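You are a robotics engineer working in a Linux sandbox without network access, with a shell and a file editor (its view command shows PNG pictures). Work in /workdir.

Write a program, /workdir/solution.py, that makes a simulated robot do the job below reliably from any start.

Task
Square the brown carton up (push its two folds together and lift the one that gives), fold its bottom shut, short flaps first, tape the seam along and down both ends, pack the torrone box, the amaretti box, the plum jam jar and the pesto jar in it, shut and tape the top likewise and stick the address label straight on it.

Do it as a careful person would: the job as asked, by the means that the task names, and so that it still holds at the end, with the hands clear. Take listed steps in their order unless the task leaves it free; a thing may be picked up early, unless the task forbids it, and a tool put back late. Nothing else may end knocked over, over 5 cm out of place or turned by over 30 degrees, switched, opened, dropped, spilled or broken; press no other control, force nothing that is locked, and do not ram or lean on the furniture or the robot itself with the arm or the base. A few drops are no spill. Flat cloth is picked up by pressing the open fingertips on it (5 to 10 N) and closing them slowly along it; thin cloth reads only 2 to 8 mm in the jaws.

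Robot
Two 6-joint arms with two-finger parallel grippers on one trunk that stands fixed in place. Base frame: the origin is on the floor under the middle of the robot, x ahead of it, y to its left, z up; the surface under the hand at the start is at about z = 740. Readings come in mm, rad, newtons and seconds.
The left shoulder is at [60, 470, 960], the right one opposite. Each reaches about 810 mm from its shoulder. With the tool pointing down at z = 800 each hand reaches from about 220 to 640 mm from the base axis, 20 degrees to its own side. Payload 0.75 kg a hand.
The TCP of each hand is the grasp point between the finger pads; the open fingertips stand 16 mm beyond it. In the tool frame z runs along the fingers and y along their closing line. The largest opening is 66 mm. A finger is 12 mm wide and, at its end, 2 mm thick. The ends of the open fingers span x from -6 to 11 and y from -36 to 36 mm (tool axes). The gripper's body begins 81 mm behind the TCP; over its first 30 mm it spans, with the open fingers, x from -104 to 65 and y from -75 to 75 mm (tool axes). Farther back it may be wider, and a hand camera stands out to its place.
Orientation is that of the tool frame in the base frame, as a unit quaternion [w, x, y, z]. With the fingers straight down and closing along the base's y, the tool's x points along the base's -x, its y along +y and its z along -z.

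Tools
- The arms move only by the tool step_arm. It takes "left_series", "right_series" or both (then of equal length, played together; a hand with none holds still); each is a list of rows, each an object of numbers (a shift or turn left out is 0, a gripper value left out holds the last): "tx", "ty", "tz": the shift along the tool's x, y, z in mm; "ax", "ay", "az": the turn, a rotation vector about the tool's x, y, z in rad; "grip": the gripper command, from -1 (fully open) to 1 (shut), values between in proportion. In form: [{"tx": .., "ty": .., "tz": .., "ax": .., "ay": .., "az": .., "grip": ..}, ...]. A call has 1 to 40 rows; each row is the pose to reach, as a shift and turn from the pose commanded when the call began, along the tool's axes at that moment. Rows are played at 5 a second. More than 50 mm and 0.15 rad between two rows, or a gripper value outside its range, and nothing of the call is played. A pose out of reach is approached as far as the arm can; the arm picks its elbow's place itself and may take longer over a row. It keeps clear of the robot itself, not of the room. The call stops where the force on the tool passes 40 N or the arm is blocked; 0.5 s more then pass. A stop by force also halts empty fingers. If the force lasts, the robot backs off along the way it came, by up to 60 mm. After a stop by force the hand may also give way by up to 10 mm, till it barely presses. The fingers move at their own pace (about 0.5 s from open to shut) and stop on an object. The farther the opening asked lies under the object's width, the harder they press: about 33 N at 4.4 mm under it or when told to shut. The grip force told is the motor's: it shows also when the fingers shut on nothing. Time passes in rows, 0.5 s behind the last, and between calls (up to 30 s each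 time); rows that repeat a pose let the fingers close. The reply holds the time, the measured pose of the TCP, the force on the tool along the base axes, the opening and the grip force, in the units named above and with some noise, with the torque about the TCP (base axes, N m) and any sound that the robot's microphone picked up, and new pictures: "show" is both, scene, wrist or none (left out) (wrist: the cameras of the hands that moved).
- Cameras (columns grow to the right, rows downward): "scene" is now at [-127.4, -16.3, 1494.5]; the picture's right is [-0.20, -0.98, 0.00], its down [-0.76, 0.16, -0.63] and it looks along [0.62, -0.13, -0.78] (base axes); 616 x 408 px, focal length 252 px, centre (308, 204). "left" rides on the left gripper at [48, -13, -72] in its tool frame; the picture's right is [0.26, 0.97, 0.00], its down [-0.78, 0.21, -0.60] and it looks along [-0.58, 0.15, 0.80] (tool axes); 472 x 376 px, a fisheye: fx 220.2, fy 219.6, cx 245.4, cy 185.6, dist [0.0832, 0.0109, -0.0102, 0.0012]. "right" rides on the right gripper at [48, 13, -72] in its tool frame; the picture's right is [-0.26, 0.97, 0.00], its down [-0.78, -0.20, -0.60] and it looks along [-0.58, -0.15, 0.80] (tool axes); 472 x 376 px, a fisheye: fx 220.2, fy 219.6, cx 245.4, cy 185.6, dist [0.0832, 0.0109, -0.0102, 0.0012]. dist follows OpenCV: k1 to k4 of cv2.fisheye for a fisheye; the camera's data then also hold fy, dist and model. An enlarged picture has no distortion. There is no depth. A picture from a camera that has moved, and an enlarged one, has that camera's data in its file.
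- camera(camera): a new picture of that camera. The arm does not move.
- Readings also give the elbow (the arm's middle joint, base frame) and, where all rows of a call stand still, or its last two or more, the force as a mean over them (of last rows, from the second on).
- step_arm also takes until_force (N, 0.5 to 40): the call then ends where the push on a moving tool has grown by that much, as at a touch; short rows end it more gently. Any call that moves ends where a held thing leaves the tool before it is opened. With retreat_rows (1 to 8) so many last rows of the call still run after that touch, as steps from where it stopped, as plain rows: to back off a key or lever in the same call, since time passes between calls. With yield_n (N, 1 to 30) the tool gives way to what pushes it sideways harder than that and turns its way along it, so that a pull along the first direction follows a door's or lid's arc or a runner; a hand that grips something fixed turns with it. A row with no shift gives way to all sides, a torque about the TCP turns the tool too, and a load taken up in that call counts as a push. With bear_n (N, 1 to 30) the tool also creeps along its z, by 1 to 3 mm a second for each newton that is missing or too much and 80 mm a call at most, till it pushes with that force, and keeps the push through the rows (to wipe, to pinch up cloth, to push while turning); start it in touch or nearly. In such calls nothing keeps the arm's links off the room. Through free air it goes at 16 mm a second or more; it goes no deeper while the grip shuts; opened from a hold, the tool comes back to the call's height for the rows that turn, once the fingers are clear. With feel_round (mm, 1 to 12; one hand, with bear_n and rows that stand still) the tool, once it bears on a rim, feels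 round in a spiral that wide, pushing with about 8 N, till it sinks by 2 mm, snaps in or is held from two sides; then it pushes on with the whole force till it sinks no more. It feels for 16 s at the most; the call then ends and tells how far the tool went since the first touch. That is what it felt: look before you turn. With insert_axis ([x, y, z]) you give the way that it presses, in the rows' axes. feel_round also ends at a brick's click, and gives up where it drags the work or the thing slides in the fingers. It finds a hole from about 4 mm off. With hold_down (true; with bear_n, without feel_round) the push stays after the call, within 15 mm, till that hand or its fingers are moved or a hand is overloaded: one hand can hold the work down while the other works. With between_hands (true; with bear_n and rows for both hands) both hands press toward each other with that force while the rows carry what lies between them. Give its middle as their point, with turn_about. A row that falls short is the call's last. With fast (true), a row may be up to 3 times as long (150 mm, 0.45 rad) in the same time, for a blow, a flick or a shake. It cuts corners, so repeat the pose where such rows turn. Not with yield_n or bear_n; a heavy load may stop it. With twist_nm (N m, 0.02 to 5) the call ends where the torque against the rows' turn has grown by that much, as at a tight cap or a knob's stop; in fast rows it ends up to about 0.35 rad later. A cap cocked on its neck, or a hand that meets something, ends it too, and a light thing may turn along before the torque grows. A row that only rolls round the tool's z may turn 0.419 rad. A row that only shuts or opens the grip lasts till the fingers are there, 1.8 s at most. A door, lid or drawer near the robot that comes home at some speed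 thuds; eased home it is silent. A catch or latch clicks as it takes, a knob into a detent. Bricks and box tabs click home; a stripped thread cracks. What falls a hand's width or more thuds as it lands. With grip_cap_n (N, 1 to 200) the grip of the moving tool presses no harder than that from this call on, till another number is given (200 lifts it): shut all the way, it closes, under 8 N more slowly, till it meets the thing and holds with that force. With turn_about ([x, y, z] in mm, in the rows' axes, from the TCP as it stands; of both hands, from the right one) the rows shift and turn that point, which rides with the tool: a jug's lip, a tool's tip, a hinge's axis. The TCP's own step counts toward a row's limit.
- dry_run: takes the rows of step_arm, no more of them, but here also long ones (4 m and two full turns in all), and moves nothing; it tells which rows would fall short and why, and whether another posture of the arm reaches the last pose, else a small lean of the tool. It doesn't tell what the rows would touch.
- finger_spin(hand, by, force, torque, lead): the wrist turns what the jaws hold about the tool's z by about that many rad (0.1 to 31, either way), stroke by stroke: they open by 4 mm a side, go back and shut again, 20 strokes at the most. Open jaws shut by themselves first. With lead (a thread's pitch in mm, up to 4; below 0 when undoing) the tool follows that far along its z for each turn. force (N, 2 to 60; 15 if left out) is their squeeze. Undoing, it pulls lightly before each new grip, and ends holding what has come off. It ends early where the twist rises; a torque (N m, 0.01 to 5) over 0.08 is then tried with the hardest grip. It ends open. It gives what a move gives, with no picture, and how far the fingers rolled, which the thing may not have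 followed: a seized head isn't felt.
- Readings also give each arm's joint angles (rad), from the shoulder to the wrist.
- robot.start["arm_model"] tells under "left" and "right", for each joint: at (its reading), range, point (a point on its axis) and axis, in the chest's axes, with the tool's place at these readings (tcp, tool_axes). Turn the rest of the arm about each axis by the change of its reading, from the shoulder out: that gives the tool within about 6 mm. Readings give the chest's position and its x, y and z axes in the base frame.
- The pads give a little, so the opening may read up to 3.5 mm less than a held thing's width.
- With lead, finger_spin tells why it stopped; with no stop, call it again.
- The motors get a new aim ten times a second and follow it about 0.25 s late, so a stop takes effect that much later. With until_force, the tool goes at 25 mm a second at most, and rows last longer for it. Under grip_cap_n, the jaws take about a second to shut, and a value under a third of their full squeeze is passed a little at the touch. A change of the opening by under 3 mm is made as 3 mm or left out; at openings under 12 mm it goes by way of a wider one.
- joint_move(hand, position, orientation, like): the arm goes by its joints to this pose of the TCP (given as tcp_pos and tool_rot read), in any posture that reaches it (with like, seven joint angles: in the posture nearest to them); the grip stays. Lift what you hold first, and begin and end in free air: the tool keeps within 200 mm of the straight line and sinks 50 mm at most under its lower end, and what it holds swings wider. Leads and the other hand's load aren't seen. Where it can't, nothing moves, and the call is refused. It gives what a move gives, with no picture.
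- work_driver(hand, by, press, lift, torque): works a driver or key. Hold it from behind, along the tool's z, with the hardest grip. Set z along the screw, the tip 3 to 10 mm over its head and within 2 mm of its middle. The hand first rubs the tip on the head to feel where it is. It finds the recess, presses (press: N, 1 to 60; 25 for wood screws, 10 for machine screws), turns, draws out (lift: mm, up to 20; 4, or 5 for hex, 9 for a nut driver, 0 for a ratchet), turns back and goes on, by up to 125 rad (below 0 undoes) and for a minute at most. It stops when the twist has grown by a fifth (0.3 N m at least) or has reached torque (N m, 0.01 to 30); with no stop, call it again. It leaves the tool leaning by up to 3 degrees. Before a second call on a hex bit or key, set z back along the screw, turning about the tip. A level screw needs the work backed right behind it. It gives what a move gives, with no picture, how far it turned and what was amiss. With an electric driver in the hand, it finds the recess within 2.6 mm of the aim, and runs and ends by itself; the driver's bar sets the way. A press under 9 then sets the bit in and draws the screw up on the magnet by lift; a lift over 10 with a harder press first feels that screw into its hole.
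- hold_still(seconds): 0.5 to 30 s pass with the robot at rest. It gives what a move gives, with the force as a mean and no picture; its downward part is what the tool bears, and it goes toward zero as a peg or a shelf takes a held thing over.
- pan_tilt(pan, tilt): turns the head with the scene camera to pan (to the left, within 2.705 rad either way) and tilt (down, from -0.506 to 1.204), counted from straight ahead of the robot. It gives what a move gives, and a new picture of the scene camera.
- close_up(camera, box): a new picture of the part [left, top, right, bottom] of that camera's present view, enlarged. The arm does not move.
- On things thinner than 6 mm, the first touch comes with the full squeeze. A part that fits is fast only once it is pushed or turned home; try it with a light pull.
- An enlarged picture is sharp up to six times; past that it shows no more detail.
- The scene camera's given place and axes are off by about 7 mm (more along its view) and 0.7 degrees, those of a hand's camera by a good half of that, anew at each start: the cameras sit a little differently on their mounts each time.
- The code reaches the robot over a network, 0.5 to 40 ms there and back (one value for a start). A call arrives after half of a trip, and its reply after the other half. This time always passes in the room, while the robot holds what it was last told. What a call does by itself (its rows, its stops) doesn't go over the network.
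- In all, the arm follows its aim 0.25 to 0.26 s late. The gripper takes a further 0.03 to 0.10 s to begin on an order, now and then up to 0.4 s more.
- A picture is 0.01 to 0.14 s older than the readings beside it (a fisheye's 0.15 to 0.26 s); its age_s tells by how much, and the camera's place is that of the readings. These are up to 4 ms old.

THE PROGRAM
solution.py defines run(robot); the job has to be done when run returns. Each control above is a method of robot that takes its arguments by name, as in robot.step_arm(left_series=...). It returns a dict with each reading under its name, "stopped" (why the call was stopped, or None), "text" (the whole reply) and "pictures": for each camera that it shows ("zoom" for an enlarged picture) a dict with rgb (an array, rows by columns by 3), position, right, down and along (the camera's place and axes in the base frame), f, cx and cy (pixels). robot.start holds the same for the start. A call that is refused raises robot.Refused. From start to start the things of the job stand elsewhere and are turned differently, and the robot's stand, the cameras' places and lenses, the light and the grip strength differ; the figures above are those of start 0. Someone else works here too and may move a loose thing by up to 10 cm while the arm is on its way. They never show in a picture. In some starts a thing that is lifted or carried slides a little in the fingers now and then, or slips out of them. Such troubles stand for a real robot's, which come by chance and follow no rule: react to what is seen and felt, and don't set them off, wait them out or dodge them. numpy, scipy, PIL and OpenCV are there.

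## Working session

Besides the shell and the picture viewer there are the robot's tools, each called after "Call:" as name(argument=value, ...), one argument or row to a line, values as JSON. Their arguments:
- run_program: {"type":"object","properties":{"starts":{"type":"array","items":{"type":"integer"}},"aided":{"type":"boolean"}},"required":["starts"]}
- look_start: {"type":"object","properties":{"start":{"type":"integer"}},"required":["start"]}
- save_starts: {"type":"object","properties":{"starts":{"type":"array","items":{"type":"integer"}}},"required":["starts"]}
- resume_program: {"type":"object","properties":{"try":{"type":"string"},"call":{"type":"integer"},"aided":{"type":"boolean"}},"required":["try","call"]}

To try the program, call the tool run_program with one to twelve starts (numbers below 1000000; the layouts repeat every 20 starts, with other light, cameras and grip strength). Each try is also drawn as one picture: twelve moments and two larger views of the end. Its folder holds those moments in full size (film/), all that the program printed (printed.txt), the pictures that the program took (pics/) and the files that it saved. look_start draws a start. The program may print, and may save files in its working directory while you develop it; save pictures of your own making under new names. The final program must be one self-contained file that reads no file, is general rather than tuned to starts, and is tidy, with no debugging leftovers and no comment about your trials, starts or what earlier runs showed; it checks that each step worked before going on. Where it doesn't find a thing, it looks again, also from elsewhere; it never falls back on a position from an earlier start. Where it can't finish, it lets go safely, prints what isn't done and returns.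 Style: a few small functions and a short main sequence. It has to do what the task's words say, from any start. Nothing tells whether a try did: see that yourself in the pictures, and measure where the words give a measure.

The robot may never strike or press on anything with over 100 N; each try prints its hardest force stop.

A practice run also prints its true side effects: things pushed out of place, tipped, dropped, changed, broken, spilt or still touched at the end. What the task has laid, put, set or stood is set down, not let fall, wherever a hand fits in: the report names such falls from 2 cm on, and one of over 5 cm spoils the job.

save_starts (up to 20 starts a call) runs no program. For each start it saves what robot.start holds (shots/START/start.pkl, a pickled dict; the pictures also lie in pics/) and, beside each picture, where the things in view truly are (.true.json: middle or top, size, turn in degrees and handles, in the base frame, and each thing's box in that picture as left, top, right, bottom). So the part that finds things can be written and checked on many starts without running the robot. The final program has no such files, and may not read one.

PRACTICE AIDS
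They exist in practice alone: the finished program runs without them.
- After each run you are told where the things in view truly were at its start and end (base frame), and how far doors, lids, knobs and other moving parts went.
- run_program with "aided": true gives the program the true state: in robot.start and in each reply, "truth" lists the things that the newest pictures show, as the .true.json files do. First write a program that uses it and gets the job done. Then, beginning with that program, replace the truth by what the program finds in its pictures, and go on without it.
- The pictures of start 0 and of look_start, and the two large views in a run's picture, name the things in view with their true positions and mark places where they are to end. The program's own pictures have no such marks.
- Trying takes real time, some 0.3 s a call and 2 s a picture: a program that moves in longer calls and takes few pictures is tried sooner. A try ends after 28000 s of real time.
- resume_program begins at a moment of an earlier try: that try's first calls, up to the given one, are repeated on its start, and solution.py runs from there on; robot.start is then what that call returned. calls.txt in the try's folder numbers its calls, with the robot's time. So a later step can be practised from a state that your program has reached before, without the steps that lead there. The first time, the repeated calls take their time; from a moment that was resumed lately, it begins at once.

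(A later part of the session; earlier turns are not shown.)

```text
truly, at the start (base frame, mm): brown carton middle [383.0, -190.0, 742.0], turned -107.0 degrees; torrone box middle [313.0, 33.0, 755.0], turned 51.0 degrees; brown carton inside top [336.0, -176.0, 823.0], turned -107.0 degrees; amaretti box middle [447.0, 56.0, 758.0], turned -80.0 degrees; plum jam jar middle [270.0, 156.0, 770.0], turned 31.0 degrees; pesto jar middle [434.0, 205.0, 770.0], turned 59.0 degrees; address label middle [558.0, 45.0, 815.0], turned -97.0 degrees; brown carton left bottom flap middle [305.0, -130.0, 748.0], turned to 0.0 degrees (shut 90.0, open 0.0); brown carton front bottom flap middle [291.0, -162.0, 742.0], turned to 0.0 degrees (shut 90.0, open 0.0); brown carton left wall middle [393.0, -156.0, 748.0], turned to 2.0 degrees (shut 90.0, open 0.0); label feeder middle [584.0, 42.0, 777.0], turned -97.0 degrees; brown carton left top flap middle [482.0, -183.0, 748.0], turned to 0.0 degrees (shut 90.0, open 0.0); brown carton back bottom flap middle [244.0, -315.0, 751.0], turned to 0.0 degrees (shut 90.0, open 0.0); brown carton back wall middle [337.0, -343.0, 751.0], turned to 178.0 degrees (shut 90.0, open 0.0); brown carton front top flap middle [475.0, -218.0, 742.0], turned to 0.0 degrees (shut 90.0, open 0.0); brown carton back top flap middle [429.0, -371.0, 751.0], turned to 0.0 degrees (shut 90.0, open 0.0)
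truly, at the end (base frame, mm): brown carton middle [383.0, -190.0, 742.0], turned -107.0 degrees; torrone box middle [578.0, 401.0, 755.0], turned 0.0 degrees; brown carton inside top [336.0, -176.0, 823.0], turned -107.0 degrees; amaretti box middle [393.0, 355.0, 777.0], turned -21.0 degrees; plum jam jar middle [579.0, 311.0, 770.0], turned 30.0 degrees; pesto jar middle [488.0, 313.0, 770.0], turned 59.0 degrees; address label middle [558.0, 45.0, 815.0], turned -97.0 degrees; brown carton back top flap middle [429.0, -371.0, 751.0], turned to 0.0 degrees (shut 90.0, open 0.0); brown carton back wall middle [337.0, -343.0, 751.0], turned to 178.0 degrees (shut 90.0, open 0.0); red tape gun middle [486.0, -617.0, 769.0], turned 14.0 degrees; brown carton back bottom flap middle [244.0, -315.0, 751.0], turned to 0.0 degrees (shut 90.0, open 0.0); label feeder middle [584.0, 42.0, 777.0], turned -97.0 degrees; brown carton front top flap middle [475.0, -218.0, 742.0], turned to 0.0 degrees (shut 90.0, open 0.0); brown carton left top flap middle [482.0, -183.0, 748.0], turned to 0.0 degrees (shut 90.0, open 0.0); brown carton left wall middle [393.0, -156.0, 748.0], turned to 2.0 degrees (shut 90.0, open 0.0); brown carton front bottom flap middle [291.0, -162.0, 742.0], turned to 0.0 degrees (shut 90.0, open 0.0)
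truly, parts that move: brown carton left bottom flap turns from 90 (shut) to 0 (open) degrees: 0 at the start, 0 to 0 on the way, 0 at the end; brown carton front bottom flap turns from 90 (shut) to 0 (open) degrees: 0 at the start, 0 to 0 on the way, 0 at the end; brown carton left wall turns from 90 (shut) to 0 (open) degrees: 2 at the start, 2 to 2 on the way, 2 at the end; brown carton left top flap turns from 90 (shut) to 0 (open) degrees: 0 at the start, 0 to 0 on the way, 0 at the end; brown carton back bottom flap turns from 90 (shut) to 0 (open) degrees: 0 at the start, 0 to 0 on the way, 0 at the end; brown carton back wall turns from 90 (shut) to 0 (open) degrees: 178 at the start, 178 to 178 on the way, 178 at the end; brown carton front top flap turns from 90 (shut) to 0 (open) degrees: 0 at the start, 0 to 0 on the way, 0 at the end; brown carton back top flap turns from 90 (shut) to 0 (open) degrees: 0 at the start, 0 to 0 on the way, 0 at the end
Stopped, as a hand cannot set down what it holds. Not done: make room to work; slide the flat carton clear; square the carton up; stand it on its head; fold the short bottom flaps; fold the long bottom flaps; tape the bottom; turn the carton upright; spread the long top flaps; spread the short top flaps; pack the torrone box; push it to the right end; pack the amaretti box; push it to the left end; pack the plum jam jar; pack the pesto jar; fold the short top flaps; fold the long top flaps; tape the top; stick the label on; press it down; put the tape gun back.

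start 304: the program ran to its end; ended at 1249 s after 877 calls; force stops 0; side effects: none; picture: runs/117_start304/film.png
truly, at the start (base frame, mm): brown carton middle [345.0, -70.0, 742.0], turned -90.0 degrees; torrone box middle [310.0, 145.0, 755.0], turned -89.0 degrees; brown carton inside top [295.0, -70.0, 823.0], turned -90.0 degrees; amaretti box middle [393.0, 140.0, 758.0], turned -89.0 degrees; plum jam jar middle [227.0, 105.0, 770.0], turned -90.0 degrees; pesto jar middle [364.0, 256.0, 770.0], turned -9.0 degrees; address label middle [505.0, 140.0, 815.0], turned -90.0 degrees; brown carton left bottom flap middle [253.0, -35.0, 748.0], turned to 0.0 degrees (shut 90.0, open 0.0); brown carton left wall middle [345.0, -35.0, 748.0], turned to 2.0 degrees (shut 90.0, open 0.0); brown carton front bottom flap middle [249.0, -70.0, 742.0], turned to 0.0 degrees (shut 90.0, open 0.0); label feeder middle [531.0, 140.0, 777.0], turned -90.0 degrees; brown carton left top flap middle [437.0, -35.0, 748.0], turned to 0.0 degrees (shut 90.0, open 0.0); brown carton back bottom flap middle [249.0, -230.0, 751.0], turned to 0.0 degrees (shut 90.0, open 0.0); brown carton back wall middle [345.0, -230.0, 751.0], turned to 178.0 degrees (shut 90.0, open 0.0); brown carton front top flap middle [441.0, -70.0, 742.0], turned to 0.0 degrees (shut 90.0, open 0.0); brown carton back top flap middle [441.0, -230.0, 751.0], turned to 0.0 degrees (shut 90.0, open 0.0)
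truly, at the end (base frame, mm): brown carton middle [408.0, -148.0, 797.0], turned -57.0 degrees; address label middle [375.0, -175.0, 855.0], turned -148.0 degrees; red tape gun middle [370.0, -445.0, 769.0], turned 9.0 degrees; brown carton right top flap middle [382.0, -260.0, 848.0], turned to 92.2 degrees (shut 90.0, open 0.0); brown carton right wall middle [405.0, -293.0, 797.0], turned to 87.7 degrees (shut 90.0, open 0.0); brown carton back top flap middle [308.0, -221.0, 853.0], turned to 90.3 degrees (shut 90.0, open 0.0); brown carton front top flap middle [374.0, -170.0, 853.0], turned to 90.3 degrees (shut 90.0, open 0.0); brown carton back wall middle [274.0, -243.0, 797.0], turned to 92.3 degrees (shut 90.0, open 0.0); brown carton left top flap middle [300.0, -131.0, 849.0], turned to 90.0 degrees (shut 90.0, open 0.0); label feeder middle [531.0, 140.0, 777.0], turned -90.0 degrees
truly, parts that move: brown carton left bottom flap turns from 90 (shut) to 0 (open) degrees: 0 at the start, 0 to 166.4 on the way, 89.7 at the end; brown carton left wall turns from 90 (shut) to 0 (open) degrees: 2 at the start, 2 to 135 on the way, 87.7 at the end; brown carton front bottom flap turns from 90 (shut) to 0 (open) degrees: 0 at the start, 0 to 90.6 on the way, 90 at the end; brown carton left top flap turns from 90 (shut) to 0 (open) degrees: 0 at the start, -109.5 to 143.6 on the way, 90 at the end; brown carton back bottom flap turns from 90 (shut) to 0 (open) degrees: 0 at the start, 0 to 90.5 on the way, 90 at the end; brown carton back wall turns from 90 (shut) to 0 (open) degrees: 178 at the start, 45 to 178 on the way, 92.3 at the end; brown carton front top flap turns from 90 (shut) to 0 (open) degrees: 0 at the start, -105.8 to 90.3 on the way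, 90.3 at the end; brown carton back top flap turns from 90 (shut) to 0 (open) degrees: 0 at the start, -103.9 to 90.4 on the way, 90.3 at the end
The carton is packed, taped and labelled.

start 305: the program ran to its end; ended at 1255 s after 894 calls; force stops 0; side effects: none; picture: runs/117_start305/film.png
truly, at the start (base frame, mm): brown carton middle [360.0, -98.0, 742.0], turned -73.0 degrees; torrone box middle [410.0, 310.0, 755.0], turned -157.0 degrees; brown carton inside top [312.0, -112.0, 823.0], turned -73.0 degrees; amaretti box middle [520.0, 127.0, 758.0], turned -88.0 degrees; plum jam jar middle [419.0, 104.0, 770.0], turned 80.0 degrees; pesto jar middle [322.0, 118.0, 770.0], turned 150.0 degrees; address label middle [606.0, 115.0, 815.0], turned -98.0 degrees; brown carton left bottom flap middle [261.0, -91.0, 748.0], turned to 0.0 degrees (shut 90.0, open 0.0); brown carton front bottom flap middle [267.0, -126.0, 742.0], turned to 0.0 degrees (shut 90.0, open 0.0); brown carton left wall middle [350.0, -64.0, 748.0], turned to 2.0 degrees (shut 90.0, open 0.0); brown carton back bottom flap middle [313.0, -279.0, 751.0], turned to 0.0 degrees (shut 90.0, open 0.0); brown carton left top flap middle [438.0, -38.0, 748.0], turned to 0.0 degrees (shut 90.0, open 0.0); brown carton back wall middle [405.0, -251.0, 751.0], turned to 178.0 degrees (shut 90.0, open 0.0); brown carton front top flap middle [452.0, -71.0, 742.0], turned to 0.0 degrees (shut 90.0, open 0.0); brown carton back top flap middle [498.0, -224.0, 751.0], turned to 0.0 degrees (shut 90.0, open 0.0); label feeder middle [632.0, 112.0, 777.0], turned -98.0 degrees
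truly, at the end (base frame, mm): brown carton middle [434.0, -156.0, 797.0], turned -59.0 degrees; address label middle [402.0, -182.0, 855.0], turned -149.0 degrees; brown carton right top flap middle [404.0, -267.0, 848.0], turned to 92.2 degrees (shut 90.0, open 0.0); brown carton right wall middle [426.0, -301.0, 797.0], turned to 87.7 degrees (shut 90.0, open 0.0); brown carton back top flap middle [332.0, -225.0, 853.0], turned to 90.1 degrees (shut 90.0, open 0.0); red tape gun middle [528.0, -438.0, 769.0], turned 11.0 degrees; brown carton back wall middle [297.0, -246.0, 797.0], turned to 92.3 degrees (shut 90.0, open 0.0); brown carton front top flap middle [399.0, -177.0, 853.0], turned to 90.3 degrees (shut 90.0, open 0.0); brown carton left top flap middle [327.0, -135.0, 849.0], turned to 90.0 degrees (shut 90.0, open 0.0)
truly, parts that move: brown carton left bottom flap turns from 90 (shut) to 0 (open) degrees: 0 at the start, 0 to 166.8 on the way, 89.7 at the end; brown carton front bottom flap turns from 90 (shut) to 0 (open) degrees: 0 at the start, 0 to 90.6 on the way, 90 at the end; brown carton left wall turns from 90 (shut) to 0 (open) degrees: 2 at the start, 2 to 135 on the way, 87.7 at the end; brown carton back bottom flap turns from 90 (shut) to 0 (open) degrees: 0 at the start, 0 to 90.5 on the way, 90 at the end; brown carton left top flap turns from 90 (shut) to 0 (open) degrees: 0 at the start, -105.8 to 143.7 on the way, 90 at the end; brown carton back wall turns from 90 (shut) to 0 (open) degrees: 178 at the start, 45 to 178 on the way, 92.3 at the end; brown carton front top flap turns from 90 (shut) to 0 (open) degrees: 0 at the start, -103.1 to 90.3 on the way, 90.3 at the end; brown carton back top flap turns from 90 (shut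) to 0 (open) degrees: 0 at the start, -105.5 to 90.3 on the way, 90.1 at the end
The carton is packed, taped and labelled.

start 306: the program ran to its end; ended at 1231 s after 867 calls; force stops 0; side effects: none; picture: runs/117_start306/film.png
truly, at the start (base frame, mm): brown carton middle [372.0, -134.0, 742.0], turned -99.0 degrees; torrone box middle [318.0, 86.0, 755.0], turned -98.0 degrees; brown carton inside top [323.0, -126.0, 823.0], turned -99.0 degrees; amaretti box middle [368.0, 254.0, 758.0], turned 61.0 degrees; plum jam jar middle [399.0, 83.0, 770.0], turned -1.0 degrees; pesto jar middle [232.0, 165.0, 770.0], turned -177.0 degrees; address label middle [506.0, 173.0, 815.0], turned -90.0 degrees; brown carton left wall middle [377.0, -99.0, 748.0], turned to 2.0 degrees (shut 90.0, open 0.0); brown carton left bottom flap middle [286.0, -85.0, 748.0], turned to 0.0 degrees (shut 90.0, open 0.0); brown carton front bottom flap middle [277.0, -119.0, 742.0], turned to 0.0 degrees (shut 90.0, open 0.0); brown carton left top flap middle [469.0, -113.0, 748.0], turned to 0.0 degrees (shut 90.0, open 0.0); brown carton front top flap middle [467.0, -148.0, 742.0], turned to 0.0 degrees (shut 90.0, open 0.0); brown carton back wall middle [348.0, -292.0, 751.0], turned to 178.0 degrees (shut 90.0, open 0.0); brown carton back bottom flap middle [253.0, -277.0, 751.0], turned to 0.0 degrees (shut 90.0, open 0.0); label feeder middle [532.0, 173.0, 777.0], turned -90.0 degrees; leaflet middle [625.0, -162.0, 873.0], turned -95.0 degrees
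truly, at the end (base frame, mm): brown carton middle [412.0, -149.0, 797.0], turned -57.0 degrees; address label middle [380.0, -173.0, 855.0], turned -148.0 degrees; red tape gun middle [443.0, -499.0, 769.0], turned 6.0 degrees; brown carton right top flap middle [384.0, -260.0, 848.0], turned to 92.1 degrees (shut 90.0, open 0.0); brown carton right wall middle [407.0, -294.0, 797.0], turned to 87.7 degrees (shut 90.0, open 0.0); brown carton back top flap middle [311.0, -220.0, 853.0], turned to 90.2 degrees (shut 90.0, open 0.0); brown carton front top flap middle [377.0, -170.0, 853.0], turned to 90.3 degrees (shut 90.0, open 0.0); brown carton back wall middle [277.0, -242.0, 797.0], turned to 92.3 degrees (shut 90.0, open 0.0); brown carton left top flap middle [305.0, -130.0, 849.0], turned to 90.0 degrees (shut 90.0, open 0.0); label feeder middle [532.0, 173.0, 777.0], turned -90.0 degrees; leaflet middle [630.0, -160.0, 873.0], turned -95.0 degrees
truly, parts that move: brown carton left wall turns from 90 (shut) to 0 (open) degrees: 2 at the start, 2 to 135 on the way, 87.7 at the end; brown carton left bottom flap turns from 90 (shut) to 0 (open) degrees: 0 at the start, 0 to 164 on the way, 89.7 at the end; brown carton front bottom flap turns from 90 (shut) to 0 (open) degrees: 0 at the start, 0 to 90.5 on the way, 90 at the end; brown carton left top flap turns from 90 (shut) to 0 (open) degrees: 0 at the start, -108.5 to 143.4 on the way, 90 at the end; brown carton front top flap turns from 90 (shut) to 0 (open) degrees: 0 at the start, -106.2 to 90.3 on the way, 90.3 at the end; brown carton back wall turns from 90 (shut) to 0 (open) degrees: 178 at the start, 45 to 178 on the way, 92.3 at the end; brown carton back bottom flap turns from 90 (shut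) to 0 (open) degrees: 0 at the start, 0 to 90.6 on the way, 90 at the end; brown carton back top flap turns from 90 (shut) to 0 (open) degrees: 0 at the start, -106.4 to 90.4 on the way, 90.2 at the end
The carton is packed, taped and labelled.

start 307: the program ran to its end; ended at 1245 s after 864 calls; force stops 0; side effects: none; picture: runs/117_start307/film.png
truly, at the start (base frame, mm): torrone box middle [485.0, 195.0, 755.0], turned 174.0 degrees; brown carton inside top [395.0, -120.0, 823.0], turned -90.0 degrees; amaretti box middle [493.0, 90.0, 758.0], turned -89.0 degrees; plum jam jar middle [405.0, 52.0, 770.0], turned 145.0 degrees; pesto jar middle [337.0, 182.0, 770.0], turned -23.0 degrees; address label middle [605.0, 90.0, 815.0], turned -90.0 degrees; brown carton left bottom flap middle [353.0, -85.0, 748.0], turned to 0.0 degrees (shut 90.0, open 0.0); brown carton front bottom flap middle [349.0, -120.0, 742.0], turned to 0.0 degrees (shut 90.0, open 0.0); brown carton back bottom flap middle [349.0, -280.0, 751.0], turned to 0.0 degrees (shut 90.0, open 0.0); brown carton left wall middle [445.0, -85.0, 748.0], turned to 2.0 degrees (shut 90.0, open 0.0); brown carton back wall middle [445.0, -280.0, 751.0], turned to 178.0 degrees (shut 90.0, open 0.0); brown carton left top flap middle [537.0, -85.0, 748.0], turned to 0.0 degrees (shut 90.0, open 0.0); brown carton front top flap middle [541.0, -120.0, 742.0], turned to 0.0 degrees (shut 90.0, open 0.0); brown carton back top flap middle [541.0, -280.0, 751.0], turned to 0.0 degrees (shut 90.0, open 0.0); label feeder middle [631.0, 90.0, 777.0], turned -90.0 degrees
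truly, at the end (base frame, mm): brown carton middle [435.0, -156.0, 797.0], turned -57.0 degrees; address label middle [408.0, -186.0, 855.0], turned -147.0 degrees; brown carton right top flap middle [408.0, -268.0, 848.0], turned to 92.2 degrees (shut 90.0, open 0.0); red tape gun middle [471.0, -495.0, 769.0], turned 9.0 degrees; brown carton right wall middle [431.0, -301.0, 797.0], turned to 87.7 degrees (shut 90.0, open 0.0); brown carton back top flap middle [335.0, -228.0, 853.0], turned to 90.2 degrees (shut 90.0, open 0.0); brown carton back wall middle [301.0, -250.0, 797.0], turned to 92.3 degrees (shut 90.0, open 0.0); brown carton front top flap middle [401.0, -178.0, 853.0], turned to 90.3 degrees (shut 90.0, open 0.0); brown carton left top flap middle [328.0, -138.0, 849.0], turned to 90.0 degrees (shut 90.0, open 0.0); brown carton left wall middle [304.0, -105.0, 797.0], turned to 87.7 degrees (shut 90.0, open 0.0)
truly, parts that move: brown carton left bottom flap turns from 90 (shut) to 0 (open) degrees: 0 at the start, 0 to 160.4 on the way, 89.7 at the end; brown carton front bottom flap turns from 90 (shut) to 0 (open) degrees: 0 at the start, -0.2 to 90.5 on the way, 90 at the end; brown carton back bottom flap turns from 90 (shut) to 0 (open) degrees: 0 at the start, -0.4 to 90.6 on the way, 90 at the end; brown carton left wall turns from 90 (shut) to 0 (open) degrees: 2 at the start, 2 to 135 on the way, 87.7 at the end; brown carton back wall turns from 90 (shut) to 0 (open) degrees: 178 at the start, 45 to 178 on the way, 92.3 at the end; brown carton left top flap turns from 90 (shut) to 0 (open) degrees: 0 at the start, -106.5 to 143.7 on the way, 90 at the end; brown carton front top flap turns from 90 (shut) to 0 (open) degrees: 0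 at the start, -105.7 to 90.3 on the way, 90.3 at the end; brown carton back top flap turns from 90 (shut) to 0 (open) degrees: 0 at the start, -105.8 to 90.3 on the way, 90.2 at the end
The carton is packed, taped and labelled.

start 308: the program ran to its end; ended at 1235 s after 877 calls; force stops 0; side effects: none; picture: runs/117_start308/film.png
truly, at the start (base frame, mm): brown carton middle [345.0, -170.0, 742.0], turned -90.0 degrees; torrone box middle [272.0, 0.0, 755.0], turned -12.0 degrees; brown carton inside top [295.0, -170.0, 823.0], turned -90.0 degrees; amaretti box middle [393.0, 40.0, 758.0], turned -89.0 degrees; plum jam jar middle [376.0, 163.0, 770.0], turned -15.0 degrees; pesto jar middle [238.0, 108.0, 770.0], turned -164.0 degrees; address label middle [505.0, 40.0, 815.0], turned -90.0 degrees; brown carton left wall middle [345.0, -135.0, 748.0], turned to 2.0 degrees (shut 90.0, open 0.0); brown carton left top flap middle [437.0, -135.0, 748.0], turned to 0.0 degrees (shut 90.0, open 0.0); brown carton front top flap middle [441.0, -170.0, 742.0], turned to 0.0 degrees (shut 90.0, open 0.0); brown carton back wall middle [345.0, -330.0, 751.0], turned to 178.0 degrees (shut 90.0, open 0.0); brown carton left bottom flap middle [253.0, -135.0, 748.0], turned to 0.0 degrees (shut 90.0, open 0.0); brown carton front bottom flap middle [249.0, -170.0, 742.0], turned to 0.0 degrees (shut 90.0, open 0.0); brown carton back top flap middle [441.0, -330.0, 751.0], turned to 0.0 degrees (shut 90.0, open 0.0); label feeder middle [531.0, 40.0, 777.0], turned -90.0 degrees; brown carton back bottom flap middle [249.0, -330.0, 751.0], turned to 0.0 degrees (shut 90.0, open 0.0)
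truly, at the end (base frame, mm): brown carton middle [408.0, -149.0, 797.0], turned -56.0 degrees; address label middle [379.0, -176.0, 855.0], turned -147.0 degrees; red tape gun middle [369.0, -545.0, 769.0], turned 8.0 degrees; brown carton right top flap middle [382.0, -261.0, 848.0], turned to 92.2 degrees (shut 90.0, open 0.0); brown carton right wall middle [406.0, -294.0, 797.0], turned to 88.3 degrees (shut 90.0, open 0.0); brown carton back top flap middle [308.0, -221.0, 853.0], turned to 90.2 degrees (shut 90.0, open 0.0); brown carton front top flap middle [374.0, -172.0, 853.0], turned to 90.3 degrees (shut 90.0, open 0.0); brown carton back wall middle [274.0, -244.0, 797.0], turned to 91.7 degrees (shut 90.0, open 0.0); brown carton left top flap middle [300.0, -132.0, 849.0], turned to 90.0 degrees (shut 90.0, open 0.0)
truly, parts that move: brown carton left wall turns from 90 (shut) to 0 (open) degrees: 2 at the start, 2 to 135 on the way, 88.3 at the end; brown carton left top flap turns from 90 (shut) to 0 (open) degrees: 0 at the start, -108.2 to 143.7 on the way, 90 at the end; brown carton front top flap turns from 90 (shut) to 0 (open) degrees: 0 at the start, -105.2 to 90.3 on the way, 90.3 at the end; brown carton back wall turns from 90 (shut) to 0 (open) degrees: 178 at the start, 45 to 178 on the way, 91.7 at the end; brown carton left bottom flap turns from 90 (shut) to 0 (open) degrees: 0 at the start, 0 to 159.5 on the way, 89.7 at the end; brown carton front bottom flap turns from 90 (shut) to 0 (open) degrees: 0 at the start, 0 to 90.6 on the way, 90 at the end; brown carton back top flap turns from 90 (shut) to 0 (open) degrees: 0 at the start, -103.4 to 90.4 on the way, 90.2 at the end; brown carton back bottom flap turns from 90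 (shut) to 0 (open) degrees: 0 at the start, 0 to 90.7 on the way, 90 at the end
The carton is packed, taped and labelled.

start 311: the program ran to its end; ended at 1252 s after 875 calls; force stops 0; side effects: none; picture: runs/117_start311/film.png
truly, at the start (base frame, mm): brown carton middle [328.0, -266.0, 742.0], turned -74.0 degrees; torrone box middle [367.0, -11.0, 755.0], turned -99.0 degrees; brown carton inside top [280.0, -280.0, 823.0], turned -74.0 degrees; amaretti box middle [261.0, 157.0, 758.0], turned 171.0 degrees; plum jam jar middle [226.0, -59.0, 770.0], turned -86.0 degrees; pesto jar middle [222.0, 56.0, 770.0], turned -177.0 degrees; address label middle [500.0, 86.0, 815.0], turned -103.0 degrees; label feeder middle [526.0, 80.0, 777.0], turned -103.0 degrees; brown carton back wall middle [372.0, -420.0, 751.0], turned to 178.0 degrees (shut 90.0, open 0.0); brown carton back top flap middle [464.0, -394.0, 751.0], turned to 0.0 degrees (shut 90.0, open 0.0); brown carton back bottom flap middle [279.0, -447.0, 751.0], turned to 0.0 degrees (shut 90.0, open 0.0); brown carton left top flap middle [407.0, -207.0, 748.0], turned to 0.0 degrees (shut 90.0, open 0.0); brown carton left wall middle [318.0, -233.0, 748.0], turned to 2.0 degrees (shut 90.0, open 0.0); brown carton front top flap middle [421.0, -240.0, 742.0], turned to 0.0 degrees (shut 90.0, open 0.0); brown carton front bottom flap middle [235.0, -293.0, 742.0], turned to 0.0 degrees (shut 90.0, open 0.0); brown carton left bottom flap middle [229.0, -258.0, 748.0], turned to 0.0 degrees (shut 90.0, open 0.0)
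truly, at the end (base frame, mm): brown carton middle [412.0, -149.0, 797.0], turned -57.0 degrees; address label middle [385.0, -176.0, 855.0], turned -147.0 degrees; brown carton right top flap middle [386.0, -261.0, 847.0], turned to 92.3 degrees (shut 90.0, open 0.0); brown carton right wall middle [409.0, -295.0, 797.0], turned to 87.7 degrees (shut 90.0, open 0.0); red tape gun middle [407.0, -613.0, 769.0], turned 6.0 degrees; brown carton back top flap middle [312.0, -222.0, 853.0], turned to 90.2 degrees (shut 90.0, open 0.0); brown carton back wall middle [278.0, -245.0, 797.0], turned to 92.3 degrees (shut 90.0, open 0.0); brown carton front top flap middle [378.0, -172.0, 853.0], turned to 90.3 degrees (shut 90.0, open 0.0); leaflet middle [711.0, -356.0, 873.0], turned -92.0 degrees; brown carton left top flap middle [304.0, -133.0, 849.0], turned to 90.0 degrees (shut 90.0, open 0.0)
truly, parts that move: brown carton back wall turns from 90 (shut) to 0 (open) degrees: 178 at the start, 45 to 178 on the way, 92.3 at the end; brown carton back top flap turns from 90 (shut) to 0 (open) degrees: 0 at the start, -103.6 to 90.3 on the way, 90.2 at the end; brown carton back bottom flap turns from 90 (shut) to 0 (open) degrees: 0 at the start, -1.1 to 90.7 on the way, 90 at the end; brown carton left top flap turns from 90 (shut) to 0 (open) degrees: 0 at the start, -108 to 143.8 on the way, 90 at the end; brown carton left wall turns from 90 (shut) to 0 (open) degrees: 2 at the start, 2 to 135 on the way, 87.7 at the end; brown carton front top flap turns from 90 (shut) to 0 (open) degrees: 0 at the start, -105.2 to 90.3 on the way, 90.3 at the end; brown carton front bottom flap turns from 90 (shut) to 0 (open) degrees: 0 at the start, -1 to 90.4 on the way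, 90 at the end; brown carton left bottom flap turns from 90 (shut) to 0 (open) degrees: 0 at the start, 0 to 158.3 on the way, 89.7 at the end
The carton is packed, taped and labelled.

start 313: the program ran to its end; ended at 1269 s after 892 calls; force stops 0; side effects: none; picture: runs/117_start313/film.png
truly, at the start (base frame, mm): brown carton middle [339.0, -158.0, 742.0], turned -62.0 degrees; torrone box middle [405.0, 184.0, 755.0], turned 159.0 degrees; brown carton inside top [295.0, -181.0, 823.0], turned -62.0 degrees; amaretti box middle [462.0, 63.0, 758.0], turned -50.0 degrees; plum jam jar middle [272.0, 34.0, 770.0], turned -87.0 degrees; pesto jar middle [263.0, 126.0, 770.0], turned -68.0 degrees; address label middle [577.0, 69.0, 815.0], turned -84.0 degrees; brown carton back wall middle [414.0, -299.0, 751.0], turned to 178.0 degrees (shut 90.0, open 0.0); brown carton left wall middle [322.0, -127.0, 748.0], turned to 2.0 degrees (shut 90.0, open 0.0); brown carton front bottom flap middle [254.0, -203.0, 742.0], turned to 0.0 degrees (shut 90.0, open 0.0); brown carton back bottom flap middle [329.0, -344.0, 751.0], turned to 0.0 degrees (shut 90.0, open 0.0); brown carton left bottom flap middle [241.0, -171.0, 748.0], turned to 0.0 degrees (shut 90.0, open 0.0); brown carton front top flap middle [424.0, -113.0, 742.0], turned to 0.0 degrees (shut 90.0, open 0.0); brown carton left top flap middle [404.0, -83.0, 748.0], turned to 0.0 degrees (shut 90.0, open 0.0); brown carton back top flap middle [499.0, -254.0, 751.0], turned to 0.0 degrees (shut 90.0, open 0.0); red tape gun middle [414.0, -512.0, 769.0], turned 29.0 degrees
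truly, at the end (base frame, mm): brown carton middle [400.0, -151.0, 797.0], turned -58.0 degrees; torrone box middle [372.0, -269.0, 762.0], turned -148.0 degrees; address label middle [367.0, -177.0, 855.0], turned -148.0 degrees; red tape gun middle [415.0, -513.0, 769.0], turned 29.0 degrees; brown carton right top flap middle [372.0, -262.0, 848.0], turned to 92.2 degrees (shut 90.0, open 0.0); brown carton right wall middle [394.0, -296.0, 797.0], turned to 87.7 degrees (shut 90.0, open 0.0); brown carton back top flap middle [299.0, -222.0, 853.0], turned to 90.2 degrees (shut 90.0, open 0.0); brown carton front top flap middle [366.0, -173.0, 853.0], turned to 90.3 degrees (shut 90.0, open 0.0); brown carton back wall middle [265.0, -243.0, 797.0], turned to 92.3 degrees (shut 90.0, open 0.0); brown carton left top flap middle [293.0, -132.0, 849.0], turned to 90.0 degrees (shut 90.0, open 0.0)
truly, parts that move: brown carton back wall turns from 90 (shut) to 0 (open) degrees: 178 at the start, 45 to 178 on the way, 92.3 at the end; brown carton left wall turns from 90 (shut) to 0 (open) degrees: 2 at the start, 2 to 135 on the way, 87.7 at the end; brown carton front bottom flap turns from 90 (shut) to 0 (open) degrees: 0 at the start, 0 to 90.5 on the way, 90 at the end; brown carton back bottom flap turns from 90 (shut) to 0 (open) degrees: 0 at the start, 0 to 90.5 on the way, 90 at the end; brown carton left bottom flap turns from 90 (shut) to 0 (open) degrees: 0 at the start, 0 to 163.5 on the way, 89.7 at the end; brown carton front top flap turns from 90 (shut) to 0 (open) degrees: 0 at the start, -104.8 to 90.3 on the way, 90.3 at the end; brown carton left top flap turns from 90 (shut) to 0 (open) degrees: 0 at the start, -109.2 to 143.6 on the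 way, 90 at the end; brown carton back top flap turns from 90 (shut) to 0 (open) degrees: 0 at the start, -103.7 to 90.4 on the way, 90.2 at the end
The carton is packed, taped and labelled.

start 315: the program ran to its end; ended at 1260 s after 889 calls; force stops 0; side effects: none; picture: runs/117_start315/film.png
truly, at the start (base frame, mm): brown carton middle [424.0, -119.0, 742.0], turned -94.0 degrees; torrone box middle [618.0, 194.0, 755.0], turned -11.0 degrees; brown carton inside top [374.0, -116.0, 823.0], turned -94.0 degrees; amaretti box middle [468.0, 130.0, 758.0], turned -84.0 degrees; plum jam jar middle [358.0, 101.0, 770.0], turned -87.0 degrees; pesto jar middle [365.0, 257.0, 770.0], turned -32.0 degrees; address label middle [592.0, 60.0, 815.0], turned -103.0 degrees; brown carton left bottom flap middle [334.0, -78.0, 748.0], turned to 0.0 degrees (shut 90.0, open 0.0); brown carton front bottom flap middle [328.0, -112.0, 742.0], turned to 0.0 degrees (shut 90.0, open 0.0); brown carton left wall middle [426.0, -84.0, 748.0], turned to 2.0 degrees (shut 90.0, open 0.0); brown carton back bottom flap middle [316.0, -272.0, 751.0], turned to 0.0 degrees (shut 90.0, open 0.0); brown carton back wall middle [412.0, -279.0, 751.0], turned to 178.0 degrees (shut 90.0, open 0.0); brown carton left top flap middle [519.0, -91.0, 748.0], turned to 0.0 degrees (shut 90.0, open 0.0); brown carton front top flap middle [520.0, -126.0, 742.0], turned to 0.0 degrees (shut 90.0, open 0.0); brown carton back top flap middle [508.0, -286.0, 751.0], turned to 0.0 degrees (shut 90.0, open 0.0); label feeder middle [617.0, 55.0, 777.0], turned -103.0 degrees
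truly, at the end (base frame, mm): brown carton middle [432.0, -149.0, 797.0], turned -57.0 degrees; address label middle [401.0, -178.0, 855.0], turned -148.0 degrees; red tape gun middle [454.0, -467.0, 769.0], turned 8.0 degrees; brown carton right top flap middle [405.0, -261.0, 848.0], turned to 92.2 degrees (shut 90.0, open 0.0); brown carton right wall middle [429.0, -294.0, 797.0], turned to 87.7 degrees (shut 90.0, open 0.0); brown carton back top flap middle [332.0, -221.0, 853.0], turned to 90.2 degrees (shut 90.0, open 0.0); brown carton back wall middle [298.0, -243.0, 797.0], turned to 92.3 degrees (shut 90.0, open 0.0); brown carton front top flap middle [398.0, -171.0, 853.0], turned to 90.3 degrees (shut 90.0, open 0.0); brown carton left top flap middle [325.0, -131.0, 849.0], turned to 90.0 degrees (shut 90.0, open 0.0)
truly, parts that move: brown carton left bottom flap turns from 90 (shut) to 0 (open) degrees: 0 at the start, 0 to 163.8 on the way, 89.7 at the end; brown carton front bottom flap turns from 90 (shut) to 0 (open) degrees: 0 at the start, 0 to 90.5 on the way, 90 at the end; brown carton left wall turns from 90 (shut) to 0 (open) degrees: 2 at the start, 2 to 135 on the way, 87.7 at the end; brown carton back bottom flap turns from 90 (shut) to 0 (open) degrees: 0 at the start, 0 to 90.6 on the way, 90 at the end; brown carton back wall turns from 90 (shut) to 0 (open) degrees: 178 at the start, 45 to 178 on the way, 92.3 at the end; brown carton left top flap turns from 90 (shut) to 0 (open) degrees: 0 at the start, -108.3 to 143.7 on the way, 90 at the end; brown carton front top flap turns from 90 (shut) to 0 (open) degrees: 0 at the start, -107.8 to 90.3 on the way, 90.3 at the end; brown carton back top flap turns from 90 (shut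) to 0 (open) degrees: 0 at the start, -106.8 to 90.4 on the way, 90.2 at the end
The carton is packed, taped and labelled.
```

```bash
cd /workdir; tail -45 runs/117_start303/calls.txt | tr '\n' ';'; ls runs/117_start303/pics | grep png | sort -n | tail -8; cat src/p2.py
```

```text
220 218.1 s step_arm;221 220.1 s joint_move;222 221.1 s hold_still;223 221.1 s camera;224 222.3 s step_arm;225 223.1 s step_arm;226 223.8 s step_arm;227 224.8 s hold_still;228 224.8 s camera;229 226.0 s step_arm;230 226.8 s step_arm;231 227.5 s step_arm;232 228.9 s step_arm;233 229.8 s step_arm;234 233.8 s step_arm;235 234.7 s step_arm;236 237.1 s step_arm;237 238.3 s joint_move;238 239.1 s step_arm;239 241.5 s step_arm;240 242.8 s joint_move;241 243.8 s step_arm;242 246.1 s step_arm;243 247.4 s joint_move;244 248.4 s step_arm;245 250.7 s step_arm;246 252.0 s joint_move;247 252.8 s step_arm;248 255.1 s step_arm;249 256.4 s joint_move;250 257.2 s step_arm;251 259.5 s step_arm;252 260.8 s joint_move;253 261.6 s step_arm;254 263.9 s step_arm;255 265.2 s joint_move;256 266.0 s step_arm;257 268.3 s step_arm;258 269.6 s joint_move;259 270.4 s step_arm;260 272.7 s step_arm;261 274.0 s joint_move;262 274.8 s step_arm;263 277.1 s step_arm;264 278.4 s joint_move;216_left.png
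219_left.png
233_left.png
234_zoom.png
240_left.png
246_left.png
251_left.png
256_left.png
# ---------------------------------------------------------------------------------------------------------- arms

JOINTS = [0, 1, 3, 4, 5, 6]
TIP = at(3, 0, 16)
DOWN = ry(180)
SIDEWAYS = rz(90) @ DOWN
SAG = vec(0, -1.88, -2, -13, -10, 0) / 1000
FRICTION = vec(4.3, 4.2, 2, 3, 3, 7.3) / 1000
LOAD_FRICTION = vec(0, 0.85, 1.3, 0, 0, 0) / 1000
TABLE_TOP = block(at(), (150, 900), (-1100, 700), (600, TABLE))
TRUNK = [block(at(), (-300, 172), (-800, 800), (600, 838)), *(disc(at(60, y), 105, (838, 950)) for y in (-470, 470))]
Plan = namedtuple('Plan', 'tcps aim command heading')


@cache
def hand_points(width):
    """Points on the outside of the hand at this opening, from the fingertips."""
    fingers = [(x, side * (width / 2 + y), -back) for back in span(0, 86, 9) for side in (-1, 1)
               for x in (-5 - min(0.35 * back, 25), 5 + min(0.004 * back ** 2, 20))
               for y in (0.096 * back, 2 + min(0.42 * back, 25))]
    rail = grid((-21, 15), span(-76, 76, 19), (-116, -88))
    cameras = np.r_[grid((37, 57), (-23, 23), (-106, -86)), grid((-115, -89, -63), (-22, 0, 22), (-159, -135, -111))]
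    return np.r_[fingers, rail, cameras, grid((-33, 27), (-28, 28), span(-236, -116, 24))]


def rows_from(origin, poses):
    moves = (difference(at(), inv(origin) @ pose) for pose in poses)
    return [dict(zip(('tx', 'ty', 'tz', 'ax', 'ay', 'az'), np.r_[shift, np.radians(turn)].tolist()))
            for shift, turn in moves]


class Arm:
    """Kinematics of one arm, with its calibration and with the give of its soft joints."""

    def __init__(self, name, start):
        model, chest = start['arm_model'][name], vec(*start['chest position'])
        self.name, self.side = name, 1 if name == 'left' else -1
        self.zero, self.range = vec(*model['at'])[JOINTS], vec(*model['range'])[JOINTS]
        self.points, self.axes = vec(*model['point'])[JOINTS] + chest, unit(vec(*model['axis'])[JOINTS])
        self.tip = axes(*model['tool_axes'], chest + model['tcp']) @ TIP
        self.errors = np.zeros(17)
        self.held, self.way, self.load, self.mass = None, [], np.zeros((0, 3)), 0.0
        self.read(start)
        self.command = self.q + self.lead(self.q, 0)
        self.note_free()

    def read(self, reply):
        self.q = vec(*reply[self.name + '_joint angles'])[JOINTS]
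        self.width, self.squeeze = reply[self.name + '_gripper_width'], reply[self.name + '_finger_force']

    @property
    def holds(self):
        """Whether the fingers are still on what they took, if only on a narrower part of it."""
        return self.held is not None and self.width > self.held.thickness - (15 if self.squeeze > 5 else 6)

    def chain(self, q):
        """Pose of the hand by the plain model, and a point and the direction of each joint's axis."""
        pose, points, directions = np.eye(4), [], []
        for point, axis, angle in zip(self.points, self.axes, q - self.zero):
            points.append(pose[:3, :3] @ point + pose[:3, 3])
            directions.append(pose[:3, :3] @ axis)
            joint = np.eye(4)
            joint[:3, :3] = cv2.Rodrigues(axis * angle)[0]
            joint[:3, 3] = point - joint[:3, :3] @ point
            pose = pose @ joint
        return pose @ self.tip, vec(*points), vec(*directions)

    def mount(self, errors):
        return at(*self.points[0] + errors[6:9]) @ turned(*errors[9:11]) @ at(*-self.points[0])

    def true_pose(self, q, errors):
        """errors: six joint offsets, shift and tilt of the arm's mount, shift and turn of its camera."""
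        return self.mount(errors) @ self.chain(q + np.radians(errors[:6]))[0]

    def camera_fix(self, q, errors):
        """What takes the told place of the hand's camera to its true place."""
        lens = at(45, 0, -88)
        return self.true_pose(q, errors) @ lens @ at(*errors[11:14]) @ turned(*errors[14:]) @ inv(
            self.chain(q)[0] @ lens)

    @property
    def pose(self):
        return self.true_pose(self.q, self.errors)

    def joints_for(self, pose, q):
        """Joint angles near q that give this pose, whatever their limits; None where it is out of reach."""
        goal, offsets = inv(self.mount(self.errors)) @ pose, np.radians(self.errors[:6])
        q = q + offsets
        for _ in range(40):
            now, points, directions = self.chain(q)
            shift, turn = difference(now, goal)
            miss = np.r_[shift, 200 * np.radians(turn)]
            if norm(miss) < 0.05:
                break
            slopes = np.c_[np.cross(directions, now[:3, 3] - points), 200 * directions]
            step = np.linalg.solve(slopes @ slopes.T + 25 * np.eye(6), slopes @ miss)
            q = q + step * min(1, 0.4 / np.abs(step).max())
        return q - offsets if norm(miss) < 1.5 else None

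    def slack(self, q):
        return np.minimum(q - self.range[:, 0], self.range[:, 1] - q).min(-1)

    def follow(self, poses, q):
        """Joint angles along the poses from q on; None where the arm cannot follow."""
        track = []
        for pose in poses:
            q = self.joints_for(pose, q)
            if q is None or self.slack(q) < 0.02:
                return None
            track.append(q)
        return vec(*track)

    def postures(self, pose):
        """The joint angles that give this pose: with the wrist bent one way or the other."""
        x, y, z = apply(pose, (0, 0, -216)) - self.points[1]
        for roll, bend in product((0, 1.5, -1.5), (1.2, -1.2)) if norm((x, y, z)) < 610 else ():
            q = self.joints_for(pose, vec(np.arctan2(y, x) * self.axes[0, 2], 0.2, 1.7, roll, bend, 0))
            if q is not None and self.slack(q * (1, 1, 1, 0, 0, 0)) > 0.02:
                flipped = q * (1, 1, 1, 1, -1, 1) + (0, 0, 0, np.pi, 0, np.pi)
                return [q for q in wrapped(vec(q, flipped), 2 * np.pi) if self.slack(q) > 0.02]
        return []

    def track(self, path):
        """Joint angles along the path, in the posture that follows it most easily; None where none does."""
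        def effort(track):
            strain = 30 * max(0, 0.25 - self.slack(track).min()) + 20 * max(0, 0.3 - np.abs(track[:, 4]).min())
            return strain + np.abs(track[0] - self.q).sum() / 2

        poses = subdivide([[path[0], *path]], 40, 12)[0]
        tracks = [self.follow(poses, q) for q in self.postures(path[0])]
        return min((track for track in tracks if track is not None), key=effort, default=None)

    def lead(self, q, heading):
        """How far the command must lead the joints against gravity, and against friction when heading either way."""
        pose, points, directions = self.chain(q)
        torque = np.zeros(6)
        for centre, count, mass in ((points[2], 2, 1.2), (points[4], 4, 1.0), (apply(pose, (-18, 0, -126)), 6, 0.8),
                                    (apply(pose, self.load.sum(0) / max(len(self.load), 1)), 6, self.mass)):
            torque[:count] -= mass * 9.81e-3 * np.cross(directions[:count], centre - points[:count])[:, 2]
        return SAG * torque + heading * (FRICTION + LOAD_FRICTION * np.abs(torque))

    def plan(self, poses):
        """The commands for the TCP that lead the hand through the poses, from its present command on."""
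        q = self.q if self.aim is None else self.joints_for(self.aim, self.q)
        track = None if q is None else self.follow(poses, q)
        check(track is not None, f'the {self.name} arm cannot follow its path')
        heading, commands = self.heading, [self.command]
        for before, after in pairwise([q, *track]):
            heading = np.clip(heading + (after - before) / 0.002, -1, 1)
            commands.append(after + self.lead(after, heading))
        return Plan([self.tcp(command) for command in commands], poses[-1], commands[-1], heading)

    def beyond(self, pose):
        """The pose, shifted by as much as the hand lags sideways behind its aim, as far as the arm reaches."""
        lag = np.zeros(2) if self.aim is None else np.clip((self.aim - self.pose)[:2, 3], -30, 30)
        aims = (at(*share * lag) @ pose for share in (1, 0.5))
        return next((aim for aim in aims if self.follow([aim], self.q) is not None), pose)

    def tcp(self, q):
        return self.chain(q)[0] @ inv(TIP)

    def note_free(self):
        """The hand touches nothing, so its command lies within the joints' friction of where it is."""
        low, high = self.lead(self.q, -1), self.lead(self.q, 1)
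        lead = np.clip(self.command - self.q, low, high)
        self.command, self.heading, self.aim = self.q + lead, (2 * lead - low - high) / (high - low), None

    def body(self, q):
        """Points on the arm, and the thickness round each."""
        joints = self.chain(q)[1]
        links = np.r_[np.linspace(joints[1], joints[2], 8)[4:], np.linspace(joints[2], joints[4], 8)]
        hand = apply(self.true_pose(q, self.errors), np.r_[hand_points(round(self.width)), self.load])
        return np.r_[links, hand], np.r_[np.full(len(links), 34), np.zeros(len(hand))]

    def parts(self):
        """The arm as it stands, in boxes."""
        _, joints, (_, across, *_) = self.chain(self.q)
        pose, w = self.pose, self.width / 2
        links = [block(axes(across, np.cross(unit(b - a), across), unit(b - a), a), (-32, 32), (-32, 32),
                       (-25, norm(b - a) + 25)) for a, b in (joints[[1, 2]], joints[[2, 4]])]
        fingers = [block(pose, x, side * vec(w, w + y), z) for side in (-1, 1) for x, y, z in (
            ((-13, 8), 12, (-22, 0)), ((-22, 15), 22, (-48, -22)), ((-30, 25), 28, (-88, -48)))]
        return [*links, *fingers, block(pose, (-21, 15), (-76, 76), (-116, -88)),
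                block(pose, (-115, 27), (-24, 24), (-160, -111)), block(pose, (-35, 30), (-35, 35), (-240, -116))]
```

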